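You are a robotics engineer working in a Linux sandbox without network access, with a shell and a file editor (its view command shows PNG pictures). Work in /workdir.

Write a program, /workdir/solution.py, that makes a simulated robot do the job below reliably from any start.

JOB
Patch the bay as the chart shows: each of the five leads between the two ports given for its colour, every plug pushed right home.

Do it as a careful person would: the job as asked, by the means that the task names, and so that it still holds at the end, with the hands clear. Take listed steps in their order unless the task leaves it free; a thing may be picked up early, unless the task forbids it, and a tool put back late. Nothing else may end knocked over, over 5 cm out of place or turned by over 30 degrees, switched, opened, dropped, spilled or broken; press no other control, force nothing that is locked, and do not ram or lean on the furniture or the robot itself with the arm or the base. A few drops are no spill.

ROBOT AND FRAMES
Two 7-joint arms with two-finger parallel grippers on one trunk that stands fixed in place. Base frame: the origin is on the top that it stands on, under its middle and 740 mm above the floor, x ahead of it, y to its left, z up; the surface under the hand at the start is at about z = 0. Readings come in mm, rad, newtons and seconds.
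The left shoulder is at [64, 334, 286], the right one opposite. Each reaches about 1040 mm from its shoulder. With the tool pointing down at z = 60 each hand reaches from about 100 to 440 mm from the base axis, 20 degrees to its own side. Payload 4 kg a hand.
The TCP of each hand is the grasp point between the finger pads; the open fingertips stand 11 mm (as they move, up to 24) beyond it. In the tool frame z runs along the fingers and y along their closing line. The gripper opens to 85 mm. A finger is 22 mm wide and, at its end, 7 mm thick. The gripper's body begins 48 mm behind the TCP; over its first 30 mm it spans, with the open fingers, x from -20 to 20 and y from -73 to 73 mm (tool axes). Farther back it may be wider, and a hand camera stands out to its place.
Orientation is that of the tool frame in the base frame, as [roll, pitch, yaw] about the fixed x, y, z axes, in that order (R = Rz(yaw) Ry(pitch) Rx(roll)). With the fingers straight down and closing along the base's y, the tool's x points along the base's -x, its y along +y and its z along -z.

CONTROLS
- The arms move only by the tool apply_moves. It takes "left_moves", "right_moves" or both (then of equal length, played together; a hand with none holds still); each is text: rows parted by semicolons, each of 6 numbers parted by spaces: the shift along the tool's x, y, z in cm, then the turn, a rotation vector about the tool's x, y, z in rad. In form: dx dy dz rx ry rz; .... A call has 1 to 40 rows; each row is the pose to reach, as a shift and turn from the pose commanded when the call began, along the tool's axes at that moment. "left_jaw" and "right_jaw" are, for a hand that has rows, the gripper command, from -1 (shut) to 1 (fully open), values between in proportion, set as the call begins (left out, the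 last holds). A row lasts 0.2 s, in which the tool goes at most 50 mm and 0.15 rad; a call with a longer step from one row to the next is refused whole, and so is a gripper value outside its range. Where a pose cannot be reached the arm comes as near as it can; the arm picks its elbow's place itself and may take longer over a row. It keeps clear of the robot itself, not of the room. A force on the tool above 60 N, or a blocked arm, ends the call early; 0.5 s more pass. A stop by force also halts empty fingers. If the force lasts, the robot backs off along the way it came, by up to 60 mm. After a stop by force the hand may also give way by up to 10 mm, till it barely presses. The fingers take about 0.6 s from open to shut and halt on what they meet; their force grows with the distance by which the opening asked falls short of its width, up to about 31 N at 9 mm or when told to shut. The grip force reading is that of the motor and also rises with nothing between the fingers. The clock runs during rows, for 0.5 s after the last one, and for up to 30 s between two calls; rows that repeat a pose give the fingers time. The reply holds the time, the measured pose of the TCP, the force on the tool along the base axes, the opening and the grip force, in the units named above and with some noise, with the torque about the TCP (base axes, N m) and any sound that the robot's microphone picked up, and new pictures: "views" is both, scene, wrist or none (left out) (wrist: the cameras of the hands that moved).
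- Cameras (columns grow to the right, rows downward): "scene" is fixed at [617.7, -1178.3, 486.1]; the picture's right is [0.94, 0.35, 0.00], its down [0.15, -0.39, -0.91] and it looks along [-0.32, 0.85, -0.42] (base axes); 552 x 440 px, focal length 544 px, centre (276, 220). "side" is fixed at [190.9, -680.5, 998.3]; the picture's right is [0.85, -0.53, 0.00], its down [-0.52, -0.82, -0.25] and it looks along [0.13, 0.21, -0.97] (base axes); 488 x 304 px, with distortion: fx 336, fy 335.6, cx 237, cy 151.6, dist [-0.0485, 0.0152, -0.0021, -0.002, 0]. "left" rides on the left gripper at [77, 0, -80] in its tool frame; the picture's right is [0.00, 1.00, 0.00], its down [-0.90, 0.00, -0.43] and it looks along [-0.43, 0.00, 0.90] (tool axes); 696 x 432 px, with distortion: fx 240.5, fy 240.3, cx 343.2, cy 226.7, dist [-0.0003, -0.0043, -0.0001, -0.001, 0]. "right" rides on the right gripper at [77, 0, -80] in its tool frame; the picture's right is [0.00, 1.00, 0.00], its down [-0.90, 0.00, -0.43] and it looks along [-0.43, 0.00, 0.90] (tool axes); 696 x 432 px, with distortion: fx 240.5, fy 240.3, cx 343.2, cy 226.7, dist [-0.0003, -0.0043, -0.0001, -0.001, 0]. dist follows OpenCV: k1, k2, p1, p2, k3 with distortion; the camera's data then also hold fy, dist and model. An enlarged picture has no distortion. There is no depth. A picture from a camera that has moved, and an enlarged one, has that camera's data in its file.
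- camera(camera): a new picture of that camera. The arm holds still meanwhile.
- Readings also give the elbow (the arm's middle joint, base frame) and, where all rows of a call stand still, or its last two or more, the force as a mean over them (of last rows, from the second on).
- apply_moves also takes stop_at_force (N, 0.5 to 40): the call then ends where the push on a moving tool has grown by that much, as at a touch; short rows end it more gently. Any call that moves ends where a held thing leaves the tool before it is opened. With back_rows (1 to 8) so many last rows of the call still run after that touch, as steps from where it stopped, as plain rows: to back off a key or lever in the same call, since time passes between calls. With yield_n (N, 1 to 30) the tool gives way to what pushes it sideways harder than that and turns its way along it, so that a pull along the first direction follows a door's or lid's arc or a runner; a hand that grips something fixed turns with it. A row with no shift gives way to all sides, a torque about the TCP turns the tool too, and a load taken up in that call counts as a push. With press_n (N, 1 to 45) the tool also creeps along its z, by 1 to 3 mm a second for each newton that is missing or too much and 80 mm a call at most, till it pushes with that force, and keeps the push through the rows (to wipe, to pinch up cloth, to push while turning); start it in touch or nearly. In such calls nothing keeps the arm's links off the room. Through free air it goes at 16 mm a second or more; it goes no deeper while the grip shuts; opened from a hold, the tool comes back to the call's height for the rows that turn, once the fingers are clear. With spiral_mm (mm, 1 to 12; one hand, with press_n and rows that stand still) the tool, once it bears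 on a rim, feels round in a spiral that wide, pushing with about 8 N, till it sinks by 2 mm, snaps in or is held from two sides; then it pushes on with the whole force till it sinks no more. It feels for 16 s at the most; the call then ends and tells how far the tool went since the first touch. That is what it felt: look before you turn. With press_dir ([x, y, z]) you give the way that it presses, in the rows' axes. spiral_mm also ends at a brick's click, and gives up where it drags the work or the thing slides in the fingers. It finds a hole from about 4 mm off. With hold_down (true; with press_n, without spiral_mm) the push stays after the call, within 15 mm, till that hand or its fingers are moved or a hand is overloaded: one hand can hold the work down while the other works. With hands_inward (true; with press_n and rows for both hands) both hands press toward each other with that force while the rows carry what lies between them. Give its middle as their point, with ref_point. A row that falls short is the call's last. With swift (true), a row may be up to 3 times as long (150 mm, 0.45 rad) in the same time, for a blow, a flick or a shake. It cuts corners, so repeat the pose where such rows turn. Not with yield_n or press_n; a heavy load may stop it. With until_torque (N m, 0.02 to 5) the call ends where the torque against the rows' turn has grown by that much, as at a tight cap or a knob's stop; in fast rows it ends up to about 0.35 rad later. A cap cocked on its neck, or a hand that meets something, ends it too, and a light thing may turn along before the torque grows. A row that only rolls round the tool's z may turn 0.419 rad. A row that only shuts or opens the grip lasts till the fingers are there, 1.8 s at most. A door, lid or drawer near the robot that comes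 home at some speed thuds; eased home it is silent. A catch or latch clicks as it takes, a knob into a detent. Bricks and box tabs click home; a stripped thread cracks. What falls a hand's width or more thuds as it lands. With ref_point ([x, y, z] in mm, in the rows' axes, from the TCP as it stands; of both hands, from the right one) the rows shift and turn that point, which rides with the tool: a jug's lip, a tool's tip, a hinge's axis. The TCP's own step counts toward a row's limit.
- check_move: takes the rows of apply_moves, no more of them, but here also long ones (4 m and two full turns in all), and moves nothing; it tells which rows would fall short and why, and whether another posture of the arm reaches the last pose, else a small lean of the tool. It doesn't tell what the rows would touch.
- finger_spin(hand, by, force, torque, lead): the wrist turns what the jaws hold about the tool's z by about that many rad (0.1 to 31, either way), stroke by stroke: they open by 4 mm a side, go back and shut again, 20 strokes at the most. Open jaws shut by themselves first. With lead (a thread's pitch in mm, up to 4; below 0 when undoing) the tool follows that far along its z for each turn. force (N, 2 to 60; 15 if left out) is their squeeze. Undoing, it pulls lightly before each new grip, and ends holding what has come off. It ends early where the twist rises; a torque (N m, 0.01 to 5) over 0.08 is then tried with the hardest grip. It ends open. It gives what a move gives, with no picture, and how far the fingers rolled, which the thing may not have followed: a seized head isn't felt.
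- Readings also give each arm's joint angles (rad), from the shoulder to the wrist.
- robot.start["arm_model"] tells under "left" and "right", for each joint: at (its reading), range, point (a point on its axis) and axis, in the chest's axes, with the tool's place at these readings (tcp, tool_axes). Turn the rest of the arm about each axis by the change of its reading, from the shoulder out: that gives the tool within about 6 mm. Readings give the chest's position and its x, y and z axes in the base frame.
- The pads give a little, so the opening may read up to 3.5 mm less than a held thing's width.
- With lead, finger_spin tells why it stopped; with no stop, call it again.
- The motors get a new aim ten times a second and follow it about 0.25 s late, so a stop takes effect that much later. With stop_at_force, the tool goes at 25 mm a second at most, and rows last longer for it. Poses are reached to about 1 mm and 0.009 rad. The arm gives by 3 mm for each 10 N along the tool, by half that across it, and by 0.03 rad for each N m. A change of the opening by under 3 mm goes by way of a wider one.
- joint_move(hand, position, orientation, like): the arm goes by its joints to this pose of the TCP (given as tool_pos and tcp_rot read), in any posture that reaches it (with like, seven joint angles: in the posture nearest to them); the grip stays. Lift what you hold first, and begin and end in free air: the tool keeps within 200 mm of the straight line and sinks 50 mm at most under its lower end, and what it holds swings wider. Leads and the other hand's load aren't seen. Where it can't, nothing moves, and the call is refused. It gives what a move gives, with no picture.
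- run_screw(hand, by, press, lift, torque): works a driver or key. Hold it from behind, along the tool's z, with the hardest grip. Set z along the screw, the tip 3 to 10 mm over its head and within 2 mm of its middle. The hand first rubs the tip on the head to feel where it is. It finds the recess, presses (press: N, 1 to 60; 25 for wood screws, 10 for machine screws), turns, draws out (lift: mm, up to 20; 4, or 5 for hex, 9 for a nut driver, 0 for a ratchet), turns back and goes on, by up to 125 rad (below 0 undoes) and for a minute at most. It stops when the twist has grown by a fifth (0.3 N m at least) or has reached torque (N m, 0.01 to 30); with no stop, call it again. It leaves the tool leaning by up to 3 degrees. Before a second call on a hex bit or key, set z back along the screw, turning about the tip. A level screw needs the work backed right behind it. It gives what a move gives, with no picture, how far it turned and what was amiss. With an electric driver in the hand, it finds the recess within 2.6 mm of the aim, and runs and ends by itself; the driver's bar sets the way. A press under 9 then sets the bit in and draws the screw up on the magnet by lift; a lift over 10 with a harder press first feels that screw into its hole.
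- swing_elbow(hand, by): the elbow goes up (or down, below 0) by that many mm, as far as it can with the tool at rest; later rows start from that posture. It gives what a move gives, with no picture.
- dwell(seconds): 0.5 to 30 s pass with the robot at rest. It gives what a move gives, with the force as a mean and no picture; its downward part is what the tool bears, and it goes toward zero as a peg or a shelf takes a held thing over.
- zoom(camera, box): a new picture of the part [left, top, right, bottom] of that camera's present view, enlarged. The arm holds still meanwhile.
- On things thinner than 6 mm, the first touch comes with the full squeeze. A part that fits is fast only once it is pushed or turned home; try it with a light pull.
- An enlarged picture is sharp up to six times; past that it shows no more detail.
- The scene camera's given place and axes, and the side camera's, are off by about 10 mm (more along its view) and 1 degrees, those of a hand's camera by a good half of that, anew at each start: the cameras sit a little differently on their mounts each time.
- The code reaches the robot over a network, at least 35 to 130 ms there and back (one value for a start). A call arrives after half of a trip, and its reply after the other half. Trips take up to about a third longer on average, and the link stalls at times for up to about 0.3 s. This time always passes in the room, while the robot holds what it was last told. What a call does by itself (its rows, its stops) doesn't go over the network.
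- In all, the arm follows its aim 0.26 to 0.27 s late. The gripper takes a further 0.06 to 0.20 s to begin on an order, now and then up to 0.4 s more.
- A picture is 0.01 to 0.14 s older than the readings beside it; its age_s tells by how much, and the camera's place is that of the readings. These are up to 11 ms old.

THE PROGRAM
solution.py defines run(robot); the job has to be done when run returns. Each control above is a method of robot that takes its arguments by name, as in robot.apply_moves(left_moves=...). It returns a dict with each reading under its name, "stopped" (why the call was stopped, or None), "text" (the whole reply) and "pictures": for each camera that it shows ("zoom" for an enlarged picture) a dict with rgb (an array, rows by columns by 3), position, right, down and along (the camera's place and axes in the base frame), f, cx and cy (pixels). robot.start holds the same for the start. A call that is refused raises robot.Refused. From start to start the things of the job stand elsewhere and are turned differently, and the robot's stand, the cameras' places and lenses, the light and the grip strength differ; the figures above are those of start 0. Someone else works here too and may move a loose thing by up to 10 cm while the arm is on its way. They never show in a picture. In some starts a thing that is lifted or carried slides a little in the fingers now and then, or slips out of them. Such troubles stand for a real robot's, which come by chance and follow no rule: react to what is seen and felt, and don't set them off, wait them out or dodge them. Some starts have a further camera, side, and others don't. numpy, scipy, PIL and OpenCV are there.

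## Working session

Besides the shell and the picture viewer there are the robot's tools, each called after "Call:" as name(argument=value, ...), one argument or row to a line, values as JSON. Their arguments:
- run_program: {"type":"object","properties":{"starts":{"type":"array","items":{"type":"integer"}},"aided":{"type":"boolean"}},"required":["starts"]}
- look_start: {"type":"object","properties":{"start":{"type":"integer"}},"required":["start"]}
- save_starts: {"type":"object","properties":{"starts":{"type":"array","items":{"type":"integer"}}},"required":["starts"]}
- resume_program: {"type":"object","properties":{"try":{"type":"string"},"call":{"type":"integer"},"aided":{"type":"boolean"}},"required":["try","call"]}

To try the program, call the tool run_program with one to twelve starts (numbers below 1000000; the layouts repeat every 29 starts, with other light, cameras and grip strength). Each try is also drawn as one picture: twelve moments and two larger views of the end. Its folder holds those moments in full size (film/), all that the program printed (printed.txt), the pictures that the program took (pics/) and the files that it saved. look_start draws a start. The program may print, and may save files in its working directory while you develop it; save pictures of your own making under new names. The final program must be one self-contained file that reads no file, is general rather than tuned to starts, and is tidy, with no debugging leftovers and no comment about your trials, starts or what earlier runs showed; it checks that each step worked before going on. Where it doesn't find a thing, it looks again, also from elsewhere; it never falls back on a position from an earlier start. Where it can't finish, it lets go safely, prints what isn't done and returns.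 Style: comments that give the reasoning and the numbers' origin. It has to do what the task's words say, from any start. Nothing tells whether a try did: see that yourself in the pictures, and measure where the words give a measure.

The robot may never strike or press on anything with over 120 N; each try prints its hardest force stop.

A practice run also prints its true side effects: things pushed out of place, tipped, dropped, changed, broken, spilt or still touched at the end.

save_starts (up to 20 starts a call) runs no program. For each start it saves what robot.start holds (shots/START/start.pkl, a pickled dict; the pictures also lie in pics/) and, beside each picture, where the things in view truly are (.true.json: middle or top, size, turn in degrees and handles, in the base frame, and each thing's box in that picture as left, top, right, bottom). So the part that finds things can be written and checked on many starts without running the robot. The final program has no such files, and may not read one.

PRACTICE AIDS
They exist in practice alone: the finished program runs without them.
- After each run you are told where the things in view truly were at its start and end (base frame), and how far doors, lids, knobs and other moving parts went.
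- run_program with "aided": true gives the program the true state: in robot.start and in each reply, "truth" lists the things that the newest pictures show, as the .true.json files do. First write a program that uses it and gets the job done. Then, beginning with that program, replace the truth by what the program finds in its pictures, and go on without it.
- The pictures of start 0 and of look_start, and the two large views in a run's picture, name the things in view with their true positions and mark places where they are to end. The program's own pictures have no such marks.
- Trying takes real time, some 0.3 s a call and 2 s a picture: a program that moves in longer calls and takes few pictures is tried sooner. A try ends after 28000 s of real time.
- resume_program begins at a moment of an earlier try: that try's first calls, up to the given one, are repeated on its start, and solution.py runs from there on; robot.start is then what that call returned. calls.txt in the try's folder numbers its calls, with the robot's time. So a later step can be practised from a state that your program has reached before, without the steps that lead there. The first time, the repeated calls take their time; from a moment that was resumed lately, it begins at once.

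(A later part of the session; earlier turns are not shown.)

View /workdir/pics/a.png

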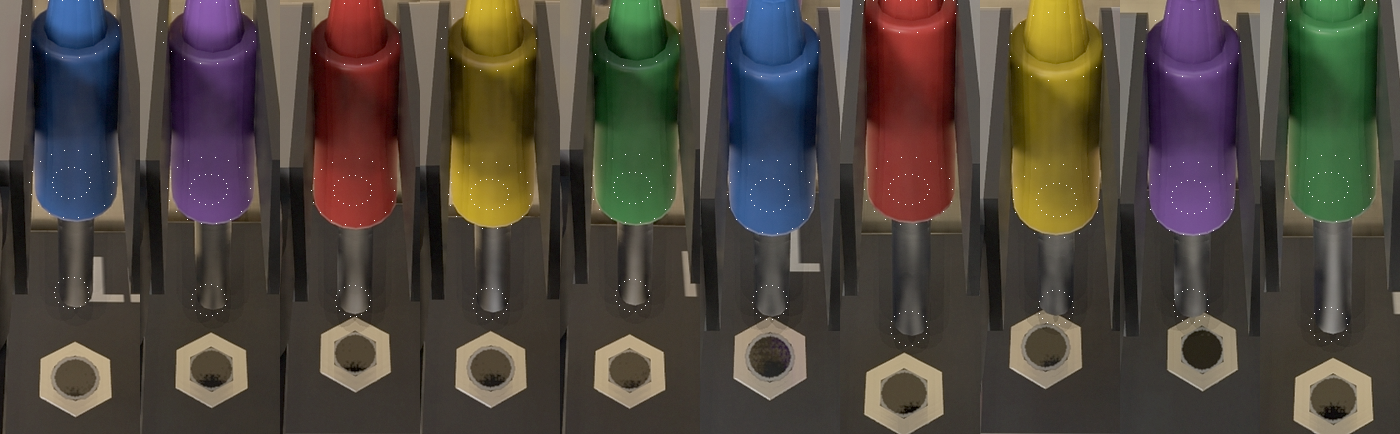

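```bash
cd /workdir; ls; ls dev runs; wc -l dev/p*.py dev/dbg.py; cat dev/p1_core.py
```

```text
__pycache__
dev
pics
runs
shots
solution.py
start0
dev:
build.sh
dbg.py
exp1.py
exp2.py
layouts.py
lib.py
old
p1_core.py
p2_see.py
p3_plan.py
p4_job.py
show1.py
t1.py
t10.py
t11.py
t12.py
t13.py
t2.py
t3.py
t4.py
t5.py
t6.py
t7.py
t8.py
t9.py
tools_sheet.py

runs:
003_start0
004_start0
004_start3
005_start3
006_start14
006_start15
007_start29
007_start43
  414 dev/p1_core.py
  282 dev/p2_see.py
  169 dev/p3_plan.py
  423 dev/p4_job.py
  100 dev/dbg.py
 1388 total
"""Patch the bay as the chart shows, with the right arm and its hand camera.

The camera is first calibrated on the bay's own ports and the chart is read.
Then, plug by plug: survey the table, look closely at the next plug, grip its
barrel (or first tow it out by its cord, if other cords lie over it), carry it
to its port, aim by sight and push until it snaps. Every move near the bay
stops at a light touch, because the bay stands loose and must not be dragged.
Lengths are in mm, angles in rad, forces in N.
"""
import functools
import itertools
import re

import cv2
import numpy as np
from scipy.optimize import least_squares
from scipy.spatial.transform import Rotation

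UP = np.array([0.0, 0.0, 1.0])

# The bay's sizes, measured in calibrated pictures. Bay coordinates: x along the
# front from port 1 to port 12, y into the bay (0 on the front), z up.
BAY_LENGTH, BAY_DEPTH, BAY_HEIGHT = 483.0, 110.0, 88.0
PORT_X = np.r_[-209.5 + 37.0 * np.arange(6), 24.5 + 37.0 * np.arange(6)]
PORT_Z = 40.0
NUT_FLATS, NUT_HOLE = 13.4, 7.6
LABEL_X, LABEL_Z = (7.0, 227.0), (54.5, 83.5)  # the two white strips over the ports

# The arm. Its elbow cannot fold so far that the wrist comes within 243 mm of the shoulder.
SHOULDER = np.array([64.0, -334.0, 286.0])
WRIST_TO_TCP, WRIST_NEAREST = 309.5, 252.0
SAFE_Z = 125.0  # a TCP this high keeps the fingertips 13 mm over the bay


class Trouble(Exception):
    """A step did not work out."""


def unit(v):
    return v / np.linalg.norm(v)


def level(v):
    return unit(v * [1, 1, 0])


def turn(rotvec):
    return Rotation.from_rotvec(rotvec).as_matrix()


def rotvec(matrix):
    return Rotation.from_matrix(matrix).as_rotvec()


def heading(angle):
    return np.array([np.cos(angle), np.sin(angle), 0.0])


def angle_between(a, b):
    """The turn about the vertical from a to b."""
    return np.arctan2(np.cross(a, b)[2], a[:2] @ b[:2])


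def grip_axes(ahead, tilt=0.0, roll=0.0):
    """Tool axes for fingers that close across the level direction `ahead`,
    with the camera behind them. tilt leans the wrist back, roll leans it to
    the right."""
    z = np.sin(tilt) * ahead - np.cos(tilt) * UP
    x = -np.cos(tilt) * ahead - np.sin(tilt) * UP
    return turn(ahead * roll) @ np.c_[x, np.cross(z, x), z]


# ---------------------------------------------------------------- pictures

class View:
    """One picture with its camera. `mount` is the camera's error on its
    mount: a shift and a rotation vector in the camera's own axes."""

    def __init__(self, picture, mount):
        self.rgb = np.ascontiguousarray(picture["rgb"])
        self.size = np.array(self.rgb.shape[1::-1])
        self.focal = np.array([picture["f"], picture.get("fy", picture["f"])])
        # The given centre counts from the picture's corner, arrays from the first pixel's middle.
        self.centre = np.array([picture["cx"], picture["cy"]]) - 0.5
        self.dist = np.array(picture.get("dist", np.zeros(5)), float)
        u, _, vt = np.linalg.svd(np.c_[picture["right"], picture["down"], picture["along"]])
        self.given_axes = u @ vt
        self.given_place = np.array(picture["position"], float)
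        self.remount(mount)

    def remount(self, mount):
        self.place = self.given_place + self.given_axes @ mount[:3]
        self.axes = self.given_axes @ turn(mount[3:])

    def project(self, points):
        d = (points - self.place) @ self.axes
        depth = np.maximum(d[..., 2], 1e-3)
        x, y = d[..., 0] / depth, d[..., 1] / depth
        if self.dist.any():
            k1, k2, p1, p2 = self.dist[:4]
            r2 = np.minimum(x * x + y * y, 4.0)  # the lens model only holds within the picture
            radial = 1 + k1 * r2 + k2 * r2 * r2
            x, y = (x * radial + 2 * p1 * x * y + p2 * (r2 + 2 * x * x),
                    y * radial + p1 * (r2 + 2 * y * y) + 2 * p2 * x * y)
        return np.clip(np.stack([x, y], -1) * self.focal + self.centre, -1e4, 1e4)

    def holds(self, pixels, margin=1.0):
        return np.all((pixels >= margin) & (pixels <= self.size - 1 - margin), -1)

    def sample(self, points, image=None):
        """The picture's values at a 2-D grid of points, and where they lie inside it."""
        pixels = self.project(points).astype(np.float32)
        values = cv2.remap(self.rgb if image is None else image, pixels[..., 0], pixels[..., 1],
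                           cv2.INTER_LINEAR, borderMode=cv2.BORDER_REPLICATE)
        return values, self.holds(pixels)

    def outline(self, points):
        """The pixels that the convex body with these corners covers."""
        mask = np.zeros(self.rgb.shape[:2], np.uint8)
        cv2.fillConvexPoly(mask, cv2.convexHull(np.round(self.project(points) * 4).astype(np.int32)), 1, shift=2)
        return mask > 0


def grid(origin, across, along, xs, ys):
    return origin + np.asarray(xs)[None, :, None] * across + np.asarray(ys)[:, None, None] * along


# --------------------------------------------------------------------- arm

def fingertip(gap):
    """How far the fingertips stand beyond the TCP: 11 mm when open, 24 when shut."""
    return 11 + 13 * np.sqrt(max(1 - (gap / 86) ** 2, 0))


def wrist_distance(place, axes):
    return np.linalg.norm(place - WRIST_TO_TCP * axes[:, 2] - SHOULDER)


def winding(place, axes):
    """The hand's heading, counted counter-clockwise from the arm's own. The last
    joint allows about -0.2 to 5.4."""
    return (angle_between(place - WRIST_TO_TCP * axes[:, 2] - SHOULDER, -axes[:, 0]) + 0.6) % (2 * np.pi) - 0.6


def eased(place, axes):
    """The same pose, leant away from the shoulder as far as the elbow needs."""
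    away = turn(np.cross(UP, level(place - SHOULDER)) * 0.02)
    while wrist_distance(place, axes) < WRIST_NEAREST:
        axes = away @ axes
    return place, axes


class Arm:
    """An arm, moved to poses (place, axes) in the base frame."""

    def __init__(self, robot, side):
        self.robot, self.side = robot, side
        self.mount = np.zeros(6)
        self.take(robot.start)
        self.first = (self.view, self.place, self.axes)

    def take(self, reply):
        self.place = np.array(reply[self.side + "_tool_pos"], float)
        self.axes = Rotation.from_euler("xyz", reply[self.side + "_tcp_rot"]).as_matrix()
        self.force = np.array(reply[self.side + "_wrist_force"], float)
        self.gap = float(reply[self.side + "_finger_gap"])
        self.stopped = reply["stopped"]
        self.snapped = bool(re.search(r"heard:.*snap", reply["text"]))
        picture = (reply.get("pictures") or {}).get(self.side)
        self.view = View(picture, self.mount) if picture else None

    def rows(self, poses, step, hold=0):
        """Rows through the poses. They count from the measured pose, so each
        move also takes out what the last one missed."""
        rows, last = [], np.zeros(6)
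        for place, axes in poses:
            goal = np.r_[self.axes.T @ (place - self.place), rotvec(self.axes.T @ axes)]
            count = int(np.ceil(max(np.linalg.norm((goal - last)[:3]) / step,
                                    np.linalg.norm((goal - last)[3:]) / 0.12, 1)))
            rows += [last + (goal - last) * (k + 1) / count for k in range(count)]
            last = goal
        return [" ".join("%.5f" % v for v in np.r_[row[:3] / 10, row[3:]]) for row in rows + [last] * hold]

    def follow(self, poses, guard=None, hold=0, gap=None, look=False, **options):
        """Go through the poses; with a guard, slowly and only until the push has
        grown by so many N. Returns whether the move ran to its end."""
        if guard is not None:
            options["stop_at_force"] = float(guard)
        if gap is not None:
            options[self.side + "_jaw"] = float(np.clip(gap / 42.5 - 1, -1, 1))
        if look:
            options["views"] = "wrist"
        step = 40 if guard is None else 20
        rows = self.rows(poses, step, max(hold, look))  # a picture needs the arm at rest
        if len(rows) > 40:
            raise Trouble("a move is too long for one call")
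        self.take(self.robot.apply_moves(**{self.side + "_moves": ";".join(rows)}, **options))
        return not self.stopped

    def go(self, poses, **options):
        """Follow the poses, and insist on getting there."""
        if not self.follow(poses, **options):
            raise Trouble("the hand met something on its way")
        place, axes = poses[-1]
        if np.linalg.norm(self.place - place) > 6 or np.linalg.norm(rotvec(self.axes.T @ axes)) > 0.06:
            raise Trouble("the arm fell short of a pose")

    def set_gap(self, gap):
        self.follow([(self.place, self.axes)], gap=gap, hold=3)

    def rise(self):
        if self.place[2] < SAFE_Z - 3:
            self.follow([eased(np.r_[self.place[:2], SAFE_Z], self.axes)])

    def hover(self, place, axes, **options):
        """Go to a pose over the top of everything, turning the way that the last joint allows."""
        self.rise()
        swing = winding(place, axes) - winding(self.place, self.axes)
        for _ in range(int(abs(swing) / 2)):
            self.follow([eased((self.place + place) / 2, turn(UP * np.sign(swing) * 1.8) @ self.axes)])
        self.go([(place, axes)], **options)

    def reaches(self, poses):
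        """Whether the robot says that it could go through these poses from here."""
        swing = winding(*poses[0]) - winding(self.place, self.axes)
        vias = [eased((self.place + poses[0][0]) / 2, turn(UP * swing * share) @ self.axes) for share in (0.3, 0.6)]
        rows, last = [], np.zeros(3)
        for place, axes in vias * bool(abs(swing) > 2) + poses:
            spin = rotvec(self.axes.T @ axes)
            if np.linalg.norm(spin - last) > np.pi:  # the same turn, counted the other way round
                spin -= 2 * np.pi * unit(spin)
            rows.append(" ".join("%.5f" % v for v in np.r_[self.axes.T @ (place - self.place) / 10, spin]))
            last = spin
        return "short" not in self.robot.check_move(**{self.side + "_moves": ";".join(rows)})["text"]

    def zoom(self, point, times):
        """An enlarged picture round a point."""
        view, place, axes = self.first  # the camera rides on the hand, so any picture tells where a point shows
        view.remount(self.mount)
        half = view.size / times / 2
        middle = np.clip(view.project(place + axes @ self.axes.T @ (point - self.place)), half, view.size - half)
        box = [int(v) for v in np.r_[middle - half, middle + half]]
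        return View(self.robot.zoom(camera=self.side, box=box)["pictures"]["zoom"], self.mount)

    def shown(self, view, slack):
        """Where the hand itself may show in its picture: the pads, their links
        and the body, as slices (half width in x, y from, y to, z) grown by `slack`."""
        mask = np.zeros(view.rgb.shape[:2], bool)
        tip, half = fingertip(self.gap), self.gap / 2
        for side in (-1, 1):
            for slices in ([(11, half, half + 14, tip), (11, half, half + 14, tip - 38)],
                           [(19, half - 1, half + 20, tip - 36), (19, 5, 73, -55), (19, half, half + 32, tip - 45)],
                           [(30, 0, 40, -50), (38, 0, 73, -72)]):
                box = [(x * (width + slack), side * y, z + slack) for width, inner, outer, z in slices
                       for x in (-1, 1) for y in (inner - slack, outer + slack)]
                mask |= view.outline(self.place + np.array(box) @ self.axes.T)
        return mask


# --------------------------------------------------------------------- bay

class Bay:
    """The bay's frame: the middle of its front's lower edge and its turn."""

    def __init__(self, x, y, yaw):
        self.numbers = np.array([x, y, yaw])
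        self.origin = np.array([x, y, 0.0])
        self.along = heading(yaw)
        self.inward = heading(yaw + np.pi / 2)
        self.axes = np.c_[self.along, self.inward, UP]

    def point(self, x, y, z):
        return self.origin + self.axes @ np.array([x, y, z], float)

    def local(self, points):
        return (points - self.origin) @ self.axes

    def port(self, index):
        return self.point(PORT_X[index], 0, PORT_Z)

    def corners(self):
        return np.array([self.point(x, y, z) for x in (-BAY_LENGTH / 2, BAY_LENGTH / 2)
                         for y in (0, BAY_DEPTH) for z in (0, BAY_HEIGHT)])

    def moved_from(self, other):
        return np.linalg.norm(self.corners() - other.corners(), axis=1).max()


def darkness(view, hidden):
    """1 where a picture with the bay in it is as black as the bay, -1 where it is not, 0 where hidden."""
    light = np.log(cv2.GaussianBlur(view.rgb.max(2).astype(np.float32), (0, 0), 1.0) + 4)
    black, usual = np.percentile(light[~hidden], [4, 60])
    return np.clip((black + 0.45 * (usual - black) - light) * 5, -1, 1).astype(np.float32) * ~hidden


def fit_outline(view, dark, bay):
    """Shift the bay until its outline covers the most black and its labels the
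    least. Returns it, or None if what it then covers is not the bay."""
    def parts(trial):
        labels = np.zeros(dark.shape, bool)
        if trial.local(view.place)[1] < 0:
            for side in (-1, 1):
                labels |= view.outline(np.array([trial.point(side * x, 0, z) for x in LABEL_X for z in LABEL_Z]))
        return dark[view.outline(trial.corners()) & ~labels], dark[labels]

    def score(trial):
        box, labels = parts(trial)
        return box.sum() - labels.sum()

    best = score(bay)
    for size in (16, 8, 4, 2, 1):
        changes = np.array([[*bay.along[:2], 0], [*bay.inward[:2], 0], [0, 0, 2 / BAY_LENGTH]]) * size
        for _ in range(10):
            trials = [Bay(*(bay.numbers + sign * change)) for change in changes for sign in (-1, 1)]
            scores = [score(trial) for trial in trials]
            if max(scores) <= best:
                break
            best, bay = max(scores), trials[int(np.argmax(scores))]
    box = parts(bay)[0]
    return bay if np.sum(box > 0) > max(3000, 2 * np.sum(box < 0)) else None


def find_bay(view, hidden):
    """The black box of the bay's size anywhere in a picture from above, or None."""
    dark = darkness(view, hidden)
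    # A bar of the bay's size is turned in steps over a 5 mm map at two thirds of the bay's height.
    steps = np.arange(-700, 700, 5.0)
    middle = np.r_[view.place[:2], 60.0]
    plan, inside = view.sample(grid(middle, heading(0), heading(np.pi / 2), steps, steps), dark)
    plan[~inside] = 0
    x, y = np.meshgrid(np.arange(-56, 57) * 5.0, np.arange(-56, 57) * 5.0)
    best = (-np.inf,)
    for yaw in np.radians(np.arange(0, 180, 6)):
        beyond = np.maximum(np.abs(x * np.cos(yaw) + y * np.sin(yaw)) - BAY_LENGTH / 2,
                            np.abs(y * np.cos(yaw) - x * np.sin(yaw)) - BAY_DEPTH / 2)
        bar = (beyond < 0) - 0.7 * ((beyond > 15) & (beyond < 40))
        _, score, _, spot = cv2.minMaxLoc(cv2.filter2D(plan, -1, bar.astype(np.float32)))
        best = max(best, (score, yaw, spot))
    _, yaw, spot = best
    centre = middle + np.r_[steps[spot[0]], steps[spot[1]], 0]
    if heading(yaw + np.pi / 2) @ (centre - SHOULDER) < 0:  # the front is the side towards the arm
        yaw -= np.pi
    # The bar only covers the black top, which seems to lie further back than it does.
    front = centre - heading(yaw + np.pi / 2) * (BAY_DEPTH / 2 + 25)
    return fit_outline(view, dark, Bay(*front[:2], yaw))


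def find_nuts(view, bay, reach, ports=(0, 11)):
    """Centres of the hexagon nuts within `reach` of a stretch of the port row
    (as bay x, bay z, match), from the picture laid flat on the bay's front."""
    cell = 0.33
    xs = np.arange(PORT_X[ports[0]] - reach - 12, PORT_X[ports[-1]] + reach + 12, cell)
    zs = np.arange(PORT_Z - reach - 12, PORT_Z + reach + 12, cell)
    front, inside = view.sample(grid(bay.origin, bay.along, UP, xs, zs), view.rgb.astype(np.float32).mean(2))
    half = int(10 / cell)
    x, z = np.meshgrid(np.arange(-half, half + 1) * cell, np.arange(-half, half + 1) * cell)
    flat = np.max([np.abs(x * np.cos(a) + z * np.sin(a)) for a in np.radians([0, 60, 120])], 0)
    nut = np.clip((NUT_FLATS / 2 - flat) / cell + 0.5, 0, 1)
    nut *= np.clip((np.hypot(x, z) - NUT_HOLE / 2) / cell + 0.5, 0, 1)
    match = cv2.matchTemplate(front, cv2.GaussianBlur(nut.astype(np.float32), (0, 0), 0.6 / cell), cv2.TM_CCOEFF_NORMED)
    whole = cv2.erode(inside.astype(np.uint8), np.ones((2 * half + 1,) * 2, np.uint8))[half:-half, half:-half] > 0
    peaks = (match == cv2.dilate(match, np.ones((31, 31), np.uint8))) & (match > 0.6) & whole
    nuts = []
    for row, col in np.argwhere(peaks[1:-1, 1:-1]) + 1:
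        offsets = [0.5 * (a - c) / min(a - 2 * b + c, -1e-9)
                   for a, b, c in (match[row, col - 1:col + 2], match[row - 1:row + 2, col])]
        nuts.append((xs[col + half] + offsets[0] * cell, zs[row + half] + offsets[1] * cell, match[row, col]))
    return np.array(nuts).reshape(-1, 3)


def number_ports(view, bay):
    """Sightings (view, port, pixel) of the ports where the bay is only roughly
    known: the wider gap between ports 6 and 7 and the row's ends tell which is which."""
    nuts = find_nuts(view, bay, 35)
    nuts = nuts[nuts[:, 2] > 0.78]  # a nut matches with about 0.95, the printed O of "OUT" with 0.73
    best = (0, [])
    for first, index, scale in itertools.product(nuts, range(len(PORT_X)), np.arange(0.85, 1.16, 0.02)):
        off = np.abs(nuts[:, 0, None] - first[0] - (PORT_X - PORT_X[index]) * scale)
        near = (off.min(1) < 5) & (np.abs(nuts[:, 1] - first[1]) < 4 + 0.06 * np.abs(nuts[:, 0] - first[0]))
        best = max(best, (np.sum(6 - off.min(1)[near]), list(zip(np.flatnonzero(near), off.argmin(1)[near]))))
    return [(view, port, view.project(bay.point(nuts[k, 0], 0, nuts[k, 1]))) for k, port in best[1]]


def sight_ports(view, bay, reach):
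    """Sightings of the ports whose nuts show clearly within `reach` of their expected places."""
    sightings = []
    for x, z, match in find_nuts(view, bay, reach):
        port = int(np.argmin(np.abs(PORT_X - x)))
        if match > 0.86 and np.hypot(x - PORT_X[port], z - PORT_Z) < reach:
            sightings.append((view, port, view.project(bay.point(x, 0, z))))
    return sightings


def fit_bay(sightings, bay, mount, free_mount):
    """The bay's pose, and if free the camera's mounting error, that best explain
    the sightings. Returns both and the mean miss in mm."""
    views = list({id(view): view for view, _, _ in sightings}.values())
    groups = [(view, np.array([i for v, i, _ in sightings if v is view]),
               np.array([p for v, _, p in sightings if v is view])) for view in views]

    def misses(numbers):
        trial, out = Bay(*numbers[:3]), []
        for view, indices, pixels in groups:
            view.remount(numbers[3:] if free_mount else mount)
            ports = trial.origin + PORT_X[indices, None] * trial.along + PORT_Z * UP
            depth = np.clip((ports - view.place) @ view.axes[:, 2], 50, 400)
            out.append((view.project(ports) - pixels) * depth[:, None] / view.focal)
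        # The mount is good to some 6 mm and 0.6 degrees, a sighting to 0.15 mm.
        return np.r_[np.concatenate(out).ravel(), numbers[3:] / np.repeat([6.0, 0.01], 3) * 0.15]

    fit = least_squares(misses, np.r_[bay.numbers, mount], loss="soft_l1", f_scale=0.3,
                        x_scale=[1, 1, 0.005, 1, 1, 1, 0.005, 0.005, 0.005])
    miss = np.linalg.norm(misses(fit.x)[:-6].reshape(-1, 2), axis=1).mean()
    return Bay(*fit.x[:3]), (fit.x[3:] if free_mount else mount), miss
```

```bash
cd /workdir; cat dev/p2_see.py
```

```text
# ----------------------------------------------------------------- colours

COLOURS = ("red", "yellow", "green", "blue", "purple")
# Each colour as (log R/G, log B/G), counted from midway between the table top
# and neutral grey, so that the lamp's colour and strength drop out.
HUES = np.array([[1.17, -0.03], [0.10, -1.29], [-0.86, -0.57], [-0.68, 0.77], [0.39, 0.88]], np.float32)
TABLE_TO_MIDWAY = np.array([-0.06, 0.165], np.float32)
COLOURED = 0.42  # share of the full colour from which a pixel counts; greys and tables stay under 0.3


def chroma(rgb):
    logs = np.log(cv2.GaussianBlur(rgb.astype(np.float32), (0, 0), 0.6) + 7)  # the offset quiets the grain in the dark
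    return logs[..., [0, 2]] - logs[..., 1:2]


def find_neutral(view, bay):
    """The colour midway between grey and the table top, which fills most of the space before the bay."""
    rgb, inside = view.sample(grid(bay.origin, bay.along, bay.inward, np.arange(-200, 200, 4), np.arange(-200, -20, 4)))
    return np.median(chroma(rgb)[inside], 0) + TABLE_TO_MIDWAY


def colour_shares(rgb, neutral):
    """For each pixel and lead colour, how much of that colour it shows (0 to about 1)."""
    offset = chroma(rgb) - neutral
    along = offset @ (HUES / np.linalg.norm(HUES, axis=1, keepdims=True)).T
    shares = along / np.linalg.norm(HUES, axis=1)
    return np.where(along >= along.max(-1, keepdims=True), shares, 0).astype(np.float32)


def colour_labels(shares):
    return np.where(shares.max(-1) > COLOURED, shares.argmax(-1), -1)


def disc(radius):
    return cv2.getStructuringElement(cv2.MORPH_ELLIPSE, (2 * radius + 1,) * 2)


# ------------------------------------------------------------------- chart

def read_chart(view, neutral, rightwards):
    """The two ports of each colour, from the chart's drawing of the bay, where
    each plug is a coloured dot on the row of ports. Returns None if unclear."""
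    labels = colour_labels(colour_shares(view.rgb, neutral))
    dots = []
    for colour in range(len(COLOURS)):
        # A dot is a thick spot: it is the widest place of the line that ends in it.
        width = cv2.GaussianBlur(cv2.distanceTransform((labels == colour).astype(np.uint8), cv2.DIST_L2, 5), (0, 0), 1)
        peaks = (width == cv2.dilate(width, disc(12))) & (width > 4.5)
        for blob in cv2.connectedComponentsWithStats(cv2.dilate(peaks.astype(np.uint8), disc(6)))[3][1:]:
            dots.append((*blob, colour))
    dots = np.array(dots).reshape(-1, 3)
    for a, b in itertools.combinations(dots[:, :2], 2):
        length = np.linalg.norm(b - a)
        along = (b - a) * np.sign((b - a) @ rightwards) / max(length, 1)
        row = dots[np.abs((dots[:, :2] - a) @ [along[1], -along[0]]) < 0.012 * length]
        if sorted(row[:, 2]) != sorted(2 * list(range(len(COLOURS)))):
            continue
        row = row[np.argsort(row[:, :2] @ along)]
        places = row[:, :2] @ along / length
        # The drawing is spaced as the bay is, with its wider gap after port 6; a parabola allows for perspective.
        fits = sorted((np.polyfit(PORT_X[list(ports)], places, 2, full=True)[1][0], ports)
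                      for ports in itertools.combinations(range(len(PORT_X)), len(row)))
        if fits[0][0] < 0.25 * fits[1][0]:
            return {colour: [port for port, dot in zip(fits[0][1], row) if dot[2] == colour]
                    for colour in range(len(COLOURS))}
    return None


# ------------------------------------------------------------------- plugs

# A lead's sizes, measured in calibrated pictures. Places along a plug count backwards
# from its shoulder, the barrel's front, which meets the nut when the plug is home.
PIN, BARREL, TAIL, CORD = 30.0, 34.0, 10.0, 370.0
PIN_RADIUS, BARREL_RADIUS = 3.2, 7.0


class Plug:
    def __init__(self, colour, shoulder, ahead, score=0.0):
        self.colour, self.shoulder, self.ahead, self.score = colour, shoulder, ahead, score
        self.side = unit(np.cross(ahead, UP))
        self.top = np.cross(self.side, ahead)

    def at(self, back):
        return self.shoulder - np.multiply.outer(back, self.ahead)

    def rings(self, *sections):
        """Points round the axis, for sections given as (place along it, radius)."""
        angles = np.linspace(0, 2 * np.pi, 36, endpoint=False)
        circle = np.outer(np.cos(angles), self.side) + np.outer(np.sin(angles), self.top)
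        return np.concatenate([self.at(back) + radius * circle for back, radius in sections])

    def shown(self, view, slack):
        radius = BARREL_RADIUS + slack
        return view.outline(self.rings((-slack, radius), (BARREL + slack, radius), (BARREL + TAIL, 3 + slack)))


class Plan:
    """A picture laid flat at the height of a lying plug's axis: a map in bay
    coordinates with 1 mm to a pixel. A close look only counts near its middle,
    where raised cords still show in their true places; `around` fills in the rest."""
    CORNER, SIZE = np.array([-450, -380]), (850, 500)

    def __init__(self, view, bay, neutral, hidden, around=None):
        self.bay = bay
        self.points = grid(bay.origin + BARREL_RADIUS * UP, bay.along, bay.inward,
                           self.CORNER[0] + np.arange(self.SIZE[0]), self.CORNER[1] + np.arange(self.SIZE[1]))
        self.rgb, self.known = view.sample(self.points)
        self.known &= view.sample(self.points, hidden.astype(np.uint8))[0] == 0
        self.light = np.log(self.rgb.max(2).astype(np.float32) + 7)
        if around is not None:
            self.known &= np.linalg.norm((self.points - view.place)[..., :2], axis=2) < 130
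            self.rgb[~self.known] = around.rgb[~self.known]
            self.light[~self.known] = around.light[~self.known]
            self.known |= around.known
        self.shares = colour_shares(self.rgb, neutral) * self.known[..., None]
        self.labels = colour_labels(self.shares)
        wood = np.linalg.norm(chroma(self.rgb) - neutral + TABLE_TO_MIDWAY, axis=2) < 0.22
        self.off_table = cv2.morphologyEx((~wood & (self.labels < 0)).astype(np.uint8), cv2.MORPH_OPEN, disc(9)) > 0

    def pixels(self, points):
        return np.round(self.bay.local(points)[..., :2] - self.CORNER).astype(np.int32)

    def read(self, image, points):
        col, row = np.moveaxis(self.pixels(points), -1, 0)
        return image[np.clip(row, 0, image.shape[0] - 1), np.clip(col, 0, image.shape[1] - 1)]

    def stroke(self, points, radius):
        """The pixels within `radius` of the line through the points."""
        mask = np.zeros(self.known.shape, np.uint8)
        return cv2.polylines(mask, [self.pixels(points)], False, 1, int(2 * radius)) > 0

    def presence(self, colour):
        """1 where the colour shows, 0 where it does not, and a half where it could be hidden."""
        present = np.clip((self.shares[..., colour] - COLOURED) * 4 + 0.5, 0, 1)
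        present[~self.known | ((self.labels >= 0) & (self.labels != colour))] = 0.5
        return present


def spots(backs, sides):
    return np.array(list(itertools.product(backs, sides)), float)


# Spots of a lying plug's picture, as (back from the shoulder, sideways), with the weight of its colour there.
PLUG_PATTERN = [(spots(np.linspace(2, 32, 11), (-5, -2.5, 0, 2.5, 5)), 1.0),
                (spots((36, 38, 40, 42), (-1.5, 0, 1.5)), 0.25),
                (spots((46, 49, 52), (0,)), 0.1),
                (spots((-4, -7, -10), (-4, -1.5, 0, 1.5, 4)), -0.35),
                (spots(np.linspace(2, 32, 6), (-10.5, 10.5)), -0.3),
                (spots((39, 42), (-7, 7)), -0.15)]
PIN_SPOTS = spots(np.linspace(-27, -8, 6), (-1, 1))
BESIDE_PIN = spots(np.linspace(-27, -8, 6), (-9, 9))


def find_plugs(plan, colour, count):
    """Up to `count` plugs of a colour that lie on the table, the clearest first.
    A free plug scores about 1.5, one under other cords about 1."""
    present = plan.presence(colour)
    thick = cv2.blur((plan.labels == colour).astype(np.float32), (11, 11)) > 0.58  # a cord fills at most half
    middles = plan.points[thick]
    middles = middles[::len(middles) // 1500 + 1]
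    if not len(middles) or not count:
        return []
    angles = np.radians(np.arange(0, 360, 6))
    scores = np.zeros((len(middles), len(angles)))
    for k, angle in enumerate(angles):
        def mean(image, where):
            offsets = np.outer(BARREL / 2 - where[:, 0], heading(angle)) + np.outer(where[:, 1], heading(angle - np.pi / 2))
            return plan.read(image, middles[:, None] + offsets).mean(1)
        scores[:, k] = sum(weight * mean(present, where) for where, weight in PLUG_PATTERN)
        scores[:, k] += 0.15 * np.clip((mean(plan.light, BESIDE_PIN) - mean(plan.light, PIN_SPOTS)) / 0.3, -1, 1)
    plugs = []
    while len(plugs) < count and scores.max() > 0.8:
        i, k = np.unravel_index(scores.argmax(), scores.shape)
        ahead = heading(angles[k])
        plugs.append(Plug(colour, middles[i] + ahead * BARREL / 2, ahead, scores[i, k]))
        offsets = middles - middles[i]
        scores[(np.abs(offsets @ ahead) < BARREL * 0.7) & (np.abs(offsets @ plugs[-1].side) < 11)] = 0
    return plugs


STRIDE = 4


def trace_cord(plan, plug):
    """Points along a lead, STRIDE apart, from a plug's shoulder back for as far
    as its cord can be followed, up to half of its length."""
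    present = cv2.GaussianBlur(plan.presence(plug.colour), (0, 0), 1.2)
    way = -level(plug.ahead)
    points = [plug.shoulder + way * back for back in np.arange(0, BARREL + TAIL + 1, STRIDE)]
    bends = np.linspace(-0.6, 0.6, 25)
    while len(points) * STRIDE < CORD / 2 + BARREL:
        ways = np.array([turn(UP * bend) @ way for bend in bends])
        seen = plan.read(present, points[-1] + ways[:, None] * np.array([3, 6, 9, 12])[:, None]).mean(1)
        best = np.argmax(seen - 0.5 * bends ** 2)  # the cord is stiff, so where it is hidden it goes straight on
        if seen[best] < 0.3:
            break
        way = ways[best]
        points.append(points[-1] + way * STRIDE)
    return np.array(points)


def outline_edges(view, shares, foreign, plug, reach):
    """Where the barrel's colour ends in the picture, searched up to `reach` across
    its expected outline. Returns the outline's points in the plug's own axes, their
    outward normals in the picture, the edge pixels found and the pixels to a mm."""
    points = plug.rings((0, BARREL_RADIUS - 0.5), (0.8, BARREL_RADIUS), (BARREL - 0.8, BARREL_RADIUS),
                        (BARREL, BARREL_RADIUS - 0.5))
    pixels = view.project(points)
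    corners = cv2.convexHull(pixels.astype(np.float32), returnPoints=False)[:, 0]
    per_mm = view.focal[0] / ((plug.at(BARREL / 2) - view.place) @ view.axes[:, 2])
    rim, normals = [], []
    for a, b in zip(corners, np.roll(corners, -1)):
        edge = pixels[b] - pixels[a]
        length = np.linalg.norm(edge) / per_mm
        if length < 0.3:
            continue
        normal = unit(np.array([edge[1], -edge[0]]))
        normal *= np.sign(normal @ (pixels[a] - pixels.mean(0)))
        count = int(np.ceil(length / 1.5))
        rim += [points[a] + (points[b] - points[a]) * (k + 0.5) / count for k in range(count)]
        normals += [normal] * count
    rim, normals = np.array(rim), np.array(normals)
    steps = np.arange(-reach - 1, reach + 1, 0.1)
    lines = (view.project(rim)[:, None] + normals[:, None] * steps[:, None] * per_mm).astype(np.float32)
    own, spoilt = (cv2.remap(image, lines[..., 0], lines[..., 1], cv2.INTER_LINEAR) for image in (shares, foreign))
    keep, found = [], []
    for k, profile in enumerate(own):
        half = 0.5 * (np.percentile(profile, 90) + max(np.percentile(profile, 10), 0.1))
        falls = np.flatnonzero((profile[:-1] >= half) & (profile[1:] < half))
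        if profile.max() < COLOURED + 0.1 or profile[-5:].mean() > COLOURED or not len(falls):
            continue
        i = falls[np.argmin(np.abs(steps[falls]))]
        if spoilt[k, max(i - 10, 0):i + 12].max() < 0.3 and view.holds(lines[k, i], 3):
            share = (profile[i] - half) / (profile[i] - profile[i + 1])
            keep.append(k)
            found.append(lines[k, i] + share * (lines[k, i + 1] - lines[k, i]))
    rim = (rim[keep] - plug.shoulder) @ np.c_[plug.ahead, plug.side, plug.top]
    return rim, normals[keep], np.array(found).reshape(-1, 2), per_mm


def fit_outline_of_plug(view, shares, foreign, guess, freedom):
    def moved(change):  # turns are about the barrel's middle
        ahead = turn(guess.top * change[3] + guess.side * change[4]) @ guess.ahead
        middle = guess.at(BARREL / 2) + np.c_[guess.ahead, guess.side, guess.top] @ change[:3]
        return Plug(guess.colour, middle + ahead * BARREL / 2, ahead)

    def misses(trial):
        plug = moved(trial)
        points = plug.shoulder + rim @ np.array([plug.ahead, plug.side, plug.top])
        off = np.sum((found - view.project(points)) * normals, 1) / per_mm - trial[5]
        return np.r_[off / np.sqrt(1 + np.abs(off) / (0.15 * reach)), trial / np.r_[freedom, 0.3] * 0.3]

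    change = np.zeros(6)  # the sixth number: how far the blur puts every edge outside the outline
    for reach in (3.5, 2.0, 1.2):
        rim, normals, found, per_mm = outline_edges(view, shares, foreign, moved(change), reach)
        if len(rim) < 15:
            return Plug(guess.colour, guess.shoulder, guess.ahead)
        change = least_squares(misses, change, x_scale=[1, 1, 1, 0.03, 0.03, 1]).x
    plug = moved(change)
    agree = np.abs(misses(change)[:-6]) < 0.3
    # A whole outline has about 75 points. Only those round the barrel's ends fix it lengthwise.
    at_ends = np.sum(agree & (np.abs(rim[:, 0] + BARREL / 2) > BARREL / 2 - 1))
    plug.score = agree.sum() / 75 * min(0.5 + at_ends / 16, 1)
    return plug


def fit_plug(view, neutral, guesses, freedom):
    """Fit a barrel's outline to the picture, from one guess after the other until
    it fits well. `freedom` tells how far a guess may be off: ahead, sideways, up,
    turn and pitch. The plug's score is the share of its outline that agrees."""
    shares = colour_shares(view.rgb, neutral)
    labels = colour_labels(shares)
    colour = guesses[0].colour
    own, foreign = np.ascontiguousarray(shares[..., colour]), ((labels >= 0) & (labels != colour)).astype(np.float32)
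    fits = []
    for guess in guesses:
        fits.append(fit_outline_of_plug(view, own, foreign, guess, freedom))
        if fits[-1].score > 0.75:
            break
    return max(fits, key=lambda plug: plug.score)
```

```bash
cd /workdir; cat dev/p3_plan.py
```

```text
# ---------------------------------------------------------------- planning

PAD, FINGER = 22.0, 7.0  # a fingertip's width and thickness
PLUG_GAP, CORD_GAP = 22.0, 13.0  # openings that leave 4 mm on either side of a barrel and of a cord
# (tilt, roll) of the hand, the liked ones first. A lifted plug's tip comes up by about 0.06,
# which a slight lean backwards makes up for. Past 0.2 of roll one pad misses the barrel.
LEANS = sorted(itertools.product((0.08, 0, -0.1, 0.2, -0.2, 0.35, -0.3, -0.4), (0, 0.1, -0.1, 0.2, -0.2)),
               key=lambda lean: abs(lean[0] - 0.08) + 2 * abs(lean[1]))


@functools.cache
def hand_points(gap):
    """Points that fill the hand, in the tool frame."""
    tip, half = fingertip(gap), gap / 2
    boxes = [(-11, 11, half, half + FINGER, tip - 6, tip, 5),  # x, y and z from and to, and the points' spacing
             (-11, 11, half, half + 14, tip - 38, tip - 6, 6),
             (-19.5, 19.5, 0, half + 20, tip - 45, tip - 36, 8),
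             (-19.5, 19.5, 0, half + 32, -48, tip - 45, 8),
             (-20, 20, 0, 65, -78, -48, 12),
             (-68, 40, 0, 50, -135, -85, 25),
             (55, 100, 0, 25, -100, -65, 25)]  # the camera
    points = np.array([point for *ends, step in boxes for point in itertools.product(
        *(np.linspace(low, high, int(np.ceil((high - low) / step)) + 1) for low, high in zip(ends[::2], ends[1::2])))])
    return np.r_[points, points * [1, -1, 1]]


def hand_room(bay, filled, place, axes, gap):
    """How far the hand stays from the bay, from the plugs in the `filled` ports and
    from the chart. All count as standing on the table, so this holds for the way down too."""
    x, y, z = bay.local(place + hand_points(round(gap)) @ axes.T).T
    blocks = [(0, BAY_LENGTH / 2, 0, BAY_DEPTH, BAY_HEIGHT), (0, 260, BAY_DEPTH + 15, 400, 340)]
    blocks += [(PORT_X[port], BARREL_RADIUS, -BARREL - TAIL, 0, PORT_Z + BARREL_RADIUS) for port in filled]
    return min(np.max([np.abs(x - middle) - half, near - y, y - far, z - top], 0).min()
               for middle, half, near, far, top in blocks)


def grip_pose(point, axes, gap, floor=0.8):
    """The pose with the point midway between the fingers and their lowest corner at the height `floor`."""
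    corners = np.array([(x, y, fingertip(gap)) for x in (-PAD / 2, PAD / 2) for y in (-gap / 2 - FINGER, gap / 2 + FINGER)])
    height = floor - (corners @ axes[2]).min()
    return point + axes[:, 2] * (height - point[2]) / axes[2, 2], axes


def arch(ports):
    """Where a finished lead will lie, in bay x and y: 40 mm straight out of both
    plugs, then a V with what is left of the cord."""
    left, right = PORT_X[ports[0]] + 12, PORT_X[ports[1]] - 12
    apex = -85 - np.sqrt(max((CORD / 2 - 45) ** 2 - ((right - left) / 2) ** 2, 0))
    corners = np.array([(left - 12, 0), (left - 12, -44), (left, -85), ((left + right) / 2, apex),
                        (right, -85), (right + 12, -44), (right + 12, 0)])
    return np.concatenate([np.linspace(a, b, 20) for a, b in zip(corners, corners[1:])]).astype(np.float32)


def lead_order(bay, chart, plugs):
    """The order of the leads in which the finished ones cover the waiting plugs least."""
    def cover(done, waiting):
        cost = 0.0
        for plug in plugs[waiting]:
            inside = cv2.pointPolygonTest(arch(chart[done]), tuple(bay.local(plug.at(22))[:2]), True)
            cost += np.clip((35 - abs(inside)) / 20, 0, 1) + 0.3 * (inside > 0)
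        return cost

    costs = {pair: cover(*pair) for pair in itertools.permutations(plugs, 2)}
    return min(itertools.permutations(plugs), key=lambda order: sum(costs[pair] for pair in itertools.combinations(order, 2)))


class Grip:
    """A pose at the table with its opening, and the poses that draw the lead free from there."""

    def __init__(self, point, pose, gap, draw):
        self.point, self.pose, self.gap, self.draw = point, pose, gap, draw


class Site:
    """The surroundings of one lying plug, and the ways to get hold of it."""

    def __init__(self, plan, filled, plug, others, failed):
        self.plan, self.bay, self.filled, self.plug, self.failed = plan, plan.bay, filled, plug, failed
        self.path = trace_cord(plan, plug)
        own = plan.stroke(plug.at(np.array([4, BARREL])), BARREL_RADIUS + 3) | plan.stroke(self.path, 5)
        self.crossing = (plan.labels >= 0) & ~(own & (plan.labels == plug.colour))
        taken = self.crossing | ~plan.known
        for other in others:  # pins have no colour, and a barrel is high enough to meet the pad's thicker backing
            taken |= plan.stroke(other.at(np.array([-PIN + 2, 0])), PIN_RADIUS + 1)
            taken |= plan.stroke(other.at(np.array([8, BARREL - 8])), BARREL_RADIUS + 3)
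        self.space = cv2.distanceTransform((~taken).astype(np.uint8), cv2.DIST_L2, 3)
        self.table = cv2.distanceTransform((~plan.off_table).astype(np.uint8), cv2.DIST_L2, 3)

    def free(self, point, ahead, gap):
        """How far everything else stays from the fingertips and the space between
        them. A cord that lay in there would be caught in the hand and carried along."""
        where = spots(np.linspace(-PAD / 2, PAD / 2, 7), np.linspace(-gap / 2 - FINGER, gap / 2 + FINGER, 11))
        return self.plan.read(self.space, point + where @ np.array([ahead, np.cross(ahead, UP)])).min()

    def allows(self, poses, gap):
        return all(wrist_distance(*pose) >= WRIST_NEAREST and -0.25 < winding(*pose) < 5.2 for pose in poses) and all(
            hand_room(self.bay, self.filled, *pose, gap) >= 3 for pose in poses)

    def tried(self, point):
        return any(np.linalg.norm((point - spot)[:2]) < 5 for spot in self.failed)

    def retreat(self, plug, back):
        """How far a plug must be drawn back before it is lifted, to come out from under what lies on its front."""
        ahead = np.arange(-PIN - 4, back - PAD / 2)
        covered = self.plan.read(self.crossing, plug.at(ahead)[:, None] + np.arange(-8, 9)[:, None] * plug.side).any(1)
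        return ahead[covered].max() + PIN + 20 if covered.any() else 6.0

    def barrel_grips(self, plug, backs, leans):
        """Grips from which this plug can go straight into a port, with their costs."""
        ahead = level(plug.ahead)
        if abs(angle_between(self.bay.inward, ahead)) > 2.3:
            return
        for back in backs:
            point = plug.at(back)
            free = self.free(point, ahead, PLUG_GAP)
            if free < 1.5 or self.tried(point):
                continue
            draw = -ahead * self.retreat(plug, back) + UP * 7
            for tilt, roll in leans:
                place, axes = grip_pose(point, grip_axes(ahead, tilt, roll), PLUG_GAP, max(0.8, point[2] - 14))
                if self.allows([(place, axes), (place + draw, axes)], PLUG_GAP):
                    cost = abs(back - 27) / 10 + 3 * abs(tilt - 0.08) + 6 * abs(roll) + max(7 - free, 0) / 3
                    yield cost, Grip(point, (place, axes), PLUG_GAP, [(place + draw, axes)])
                    break

    def pick_ups(self):
        """Grips of the barrel, the best first. With the pads 27 mm behind the shoulder
        they hold 18 mm of it, and the knuckles stay 7 mm off the bay when it is home."""
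        if self.plug.score < 0.4:
            return []
        grips = self.barrel_grips(self.plug, (27, 30, 24, 21, 33, 18, 15, 12, 9), LEANS)
        return [grip for _, grip in sorted(grips, key=lambda pair: pair[0])]

    def landing_cost(self, plug):
        """How awkward a plug would be to pick up if it lay there."""
        grips = list(self.barrel_grips(plug, (27,), [(0.08, 0), (-0.1, 0.1), (-0.3, 0), (-0.3, 0.15), (-0.3, -0.15)]))
        return ((grips[0][0] if grips else 6) + max(16 - self.free(plug.at(27), plug.ahead, PLUG_GAP), 0) / 6
                + (self.retreat(plug, 27) > 10) * 0.7 + max(35 - self.plan.read(self.table, plug.at(27)), 0) / 3)

    def tows(self):
        """Grips anywhere along the lead that slide the plug to a better place, the best
        first: a pull along the cord, and for a grip near the plug also a swing about its front."""
        options = []
        for index in range(5, len(self.path) - 3, 2):
            point, ahead = self.path[index], level(self.path[index - 3] - self.path[index + 3])
            near = index * STRIDE <= 60
            gap = PLUG_GAP if index * STRIDE < 56 else CORD_GAP
            free = self.free(point, ahead, gap)
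            if free < 1 or self.tried(point) or self.plan.read(self.table, point) < 10:
                continue
            track = np.r_[self.path[:index], point - np.outer(np.arange(60) * STRIDE, ahead)]  # the plug follows its cord
            for pull, swing in itertools.product(range(6, 42, 4), (0, 0.6, -0.6, 1.2, -1.2) if near else (0,)):
                shoulder, spin = track[pull], turn(UP * swing)
                landing = Plug(self.plug.colour, shoulder, spin @ level(shoulder - track[pull + 11]))
                pulled = point - ahead * pull * STRIDE
                cost = self.landing_cost(landing) + pull / 30 + index / 25 + 0.6 * abs(swing) + max(6 - free, 0) / 2
                options.append((cost, point, ahead, gap, pulled - point, shoulder + spin @ (pulled - shoulder) - point, spin))
        for _, point, ahead, gap, pull, end, spin in sorted(options, key=lambda option: option[0]):
            for (tilt, roll), sense in itertools.product(LEANS, (1, -1)):
                if gap == CORD_GAP and abs(roll) > 0.1:  # the higher pad would miss a cord
                    continue
                place, axes = grip_pose(point, grip_axes(sense * ahead, tilt, roll), gap)
                # Carried 7 mm high, the fingertips pass over the cords that lie on the table.
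                draw = [(place + pull + UP * 7, axes), (place + end + UP * 7, spin @ axes), (place + end + UP, spin @ axes)]
                if self.allows([(place, axes), *draw], gap):
                    yield Grip(point, (place, axes), gap, draw)
                    break
```

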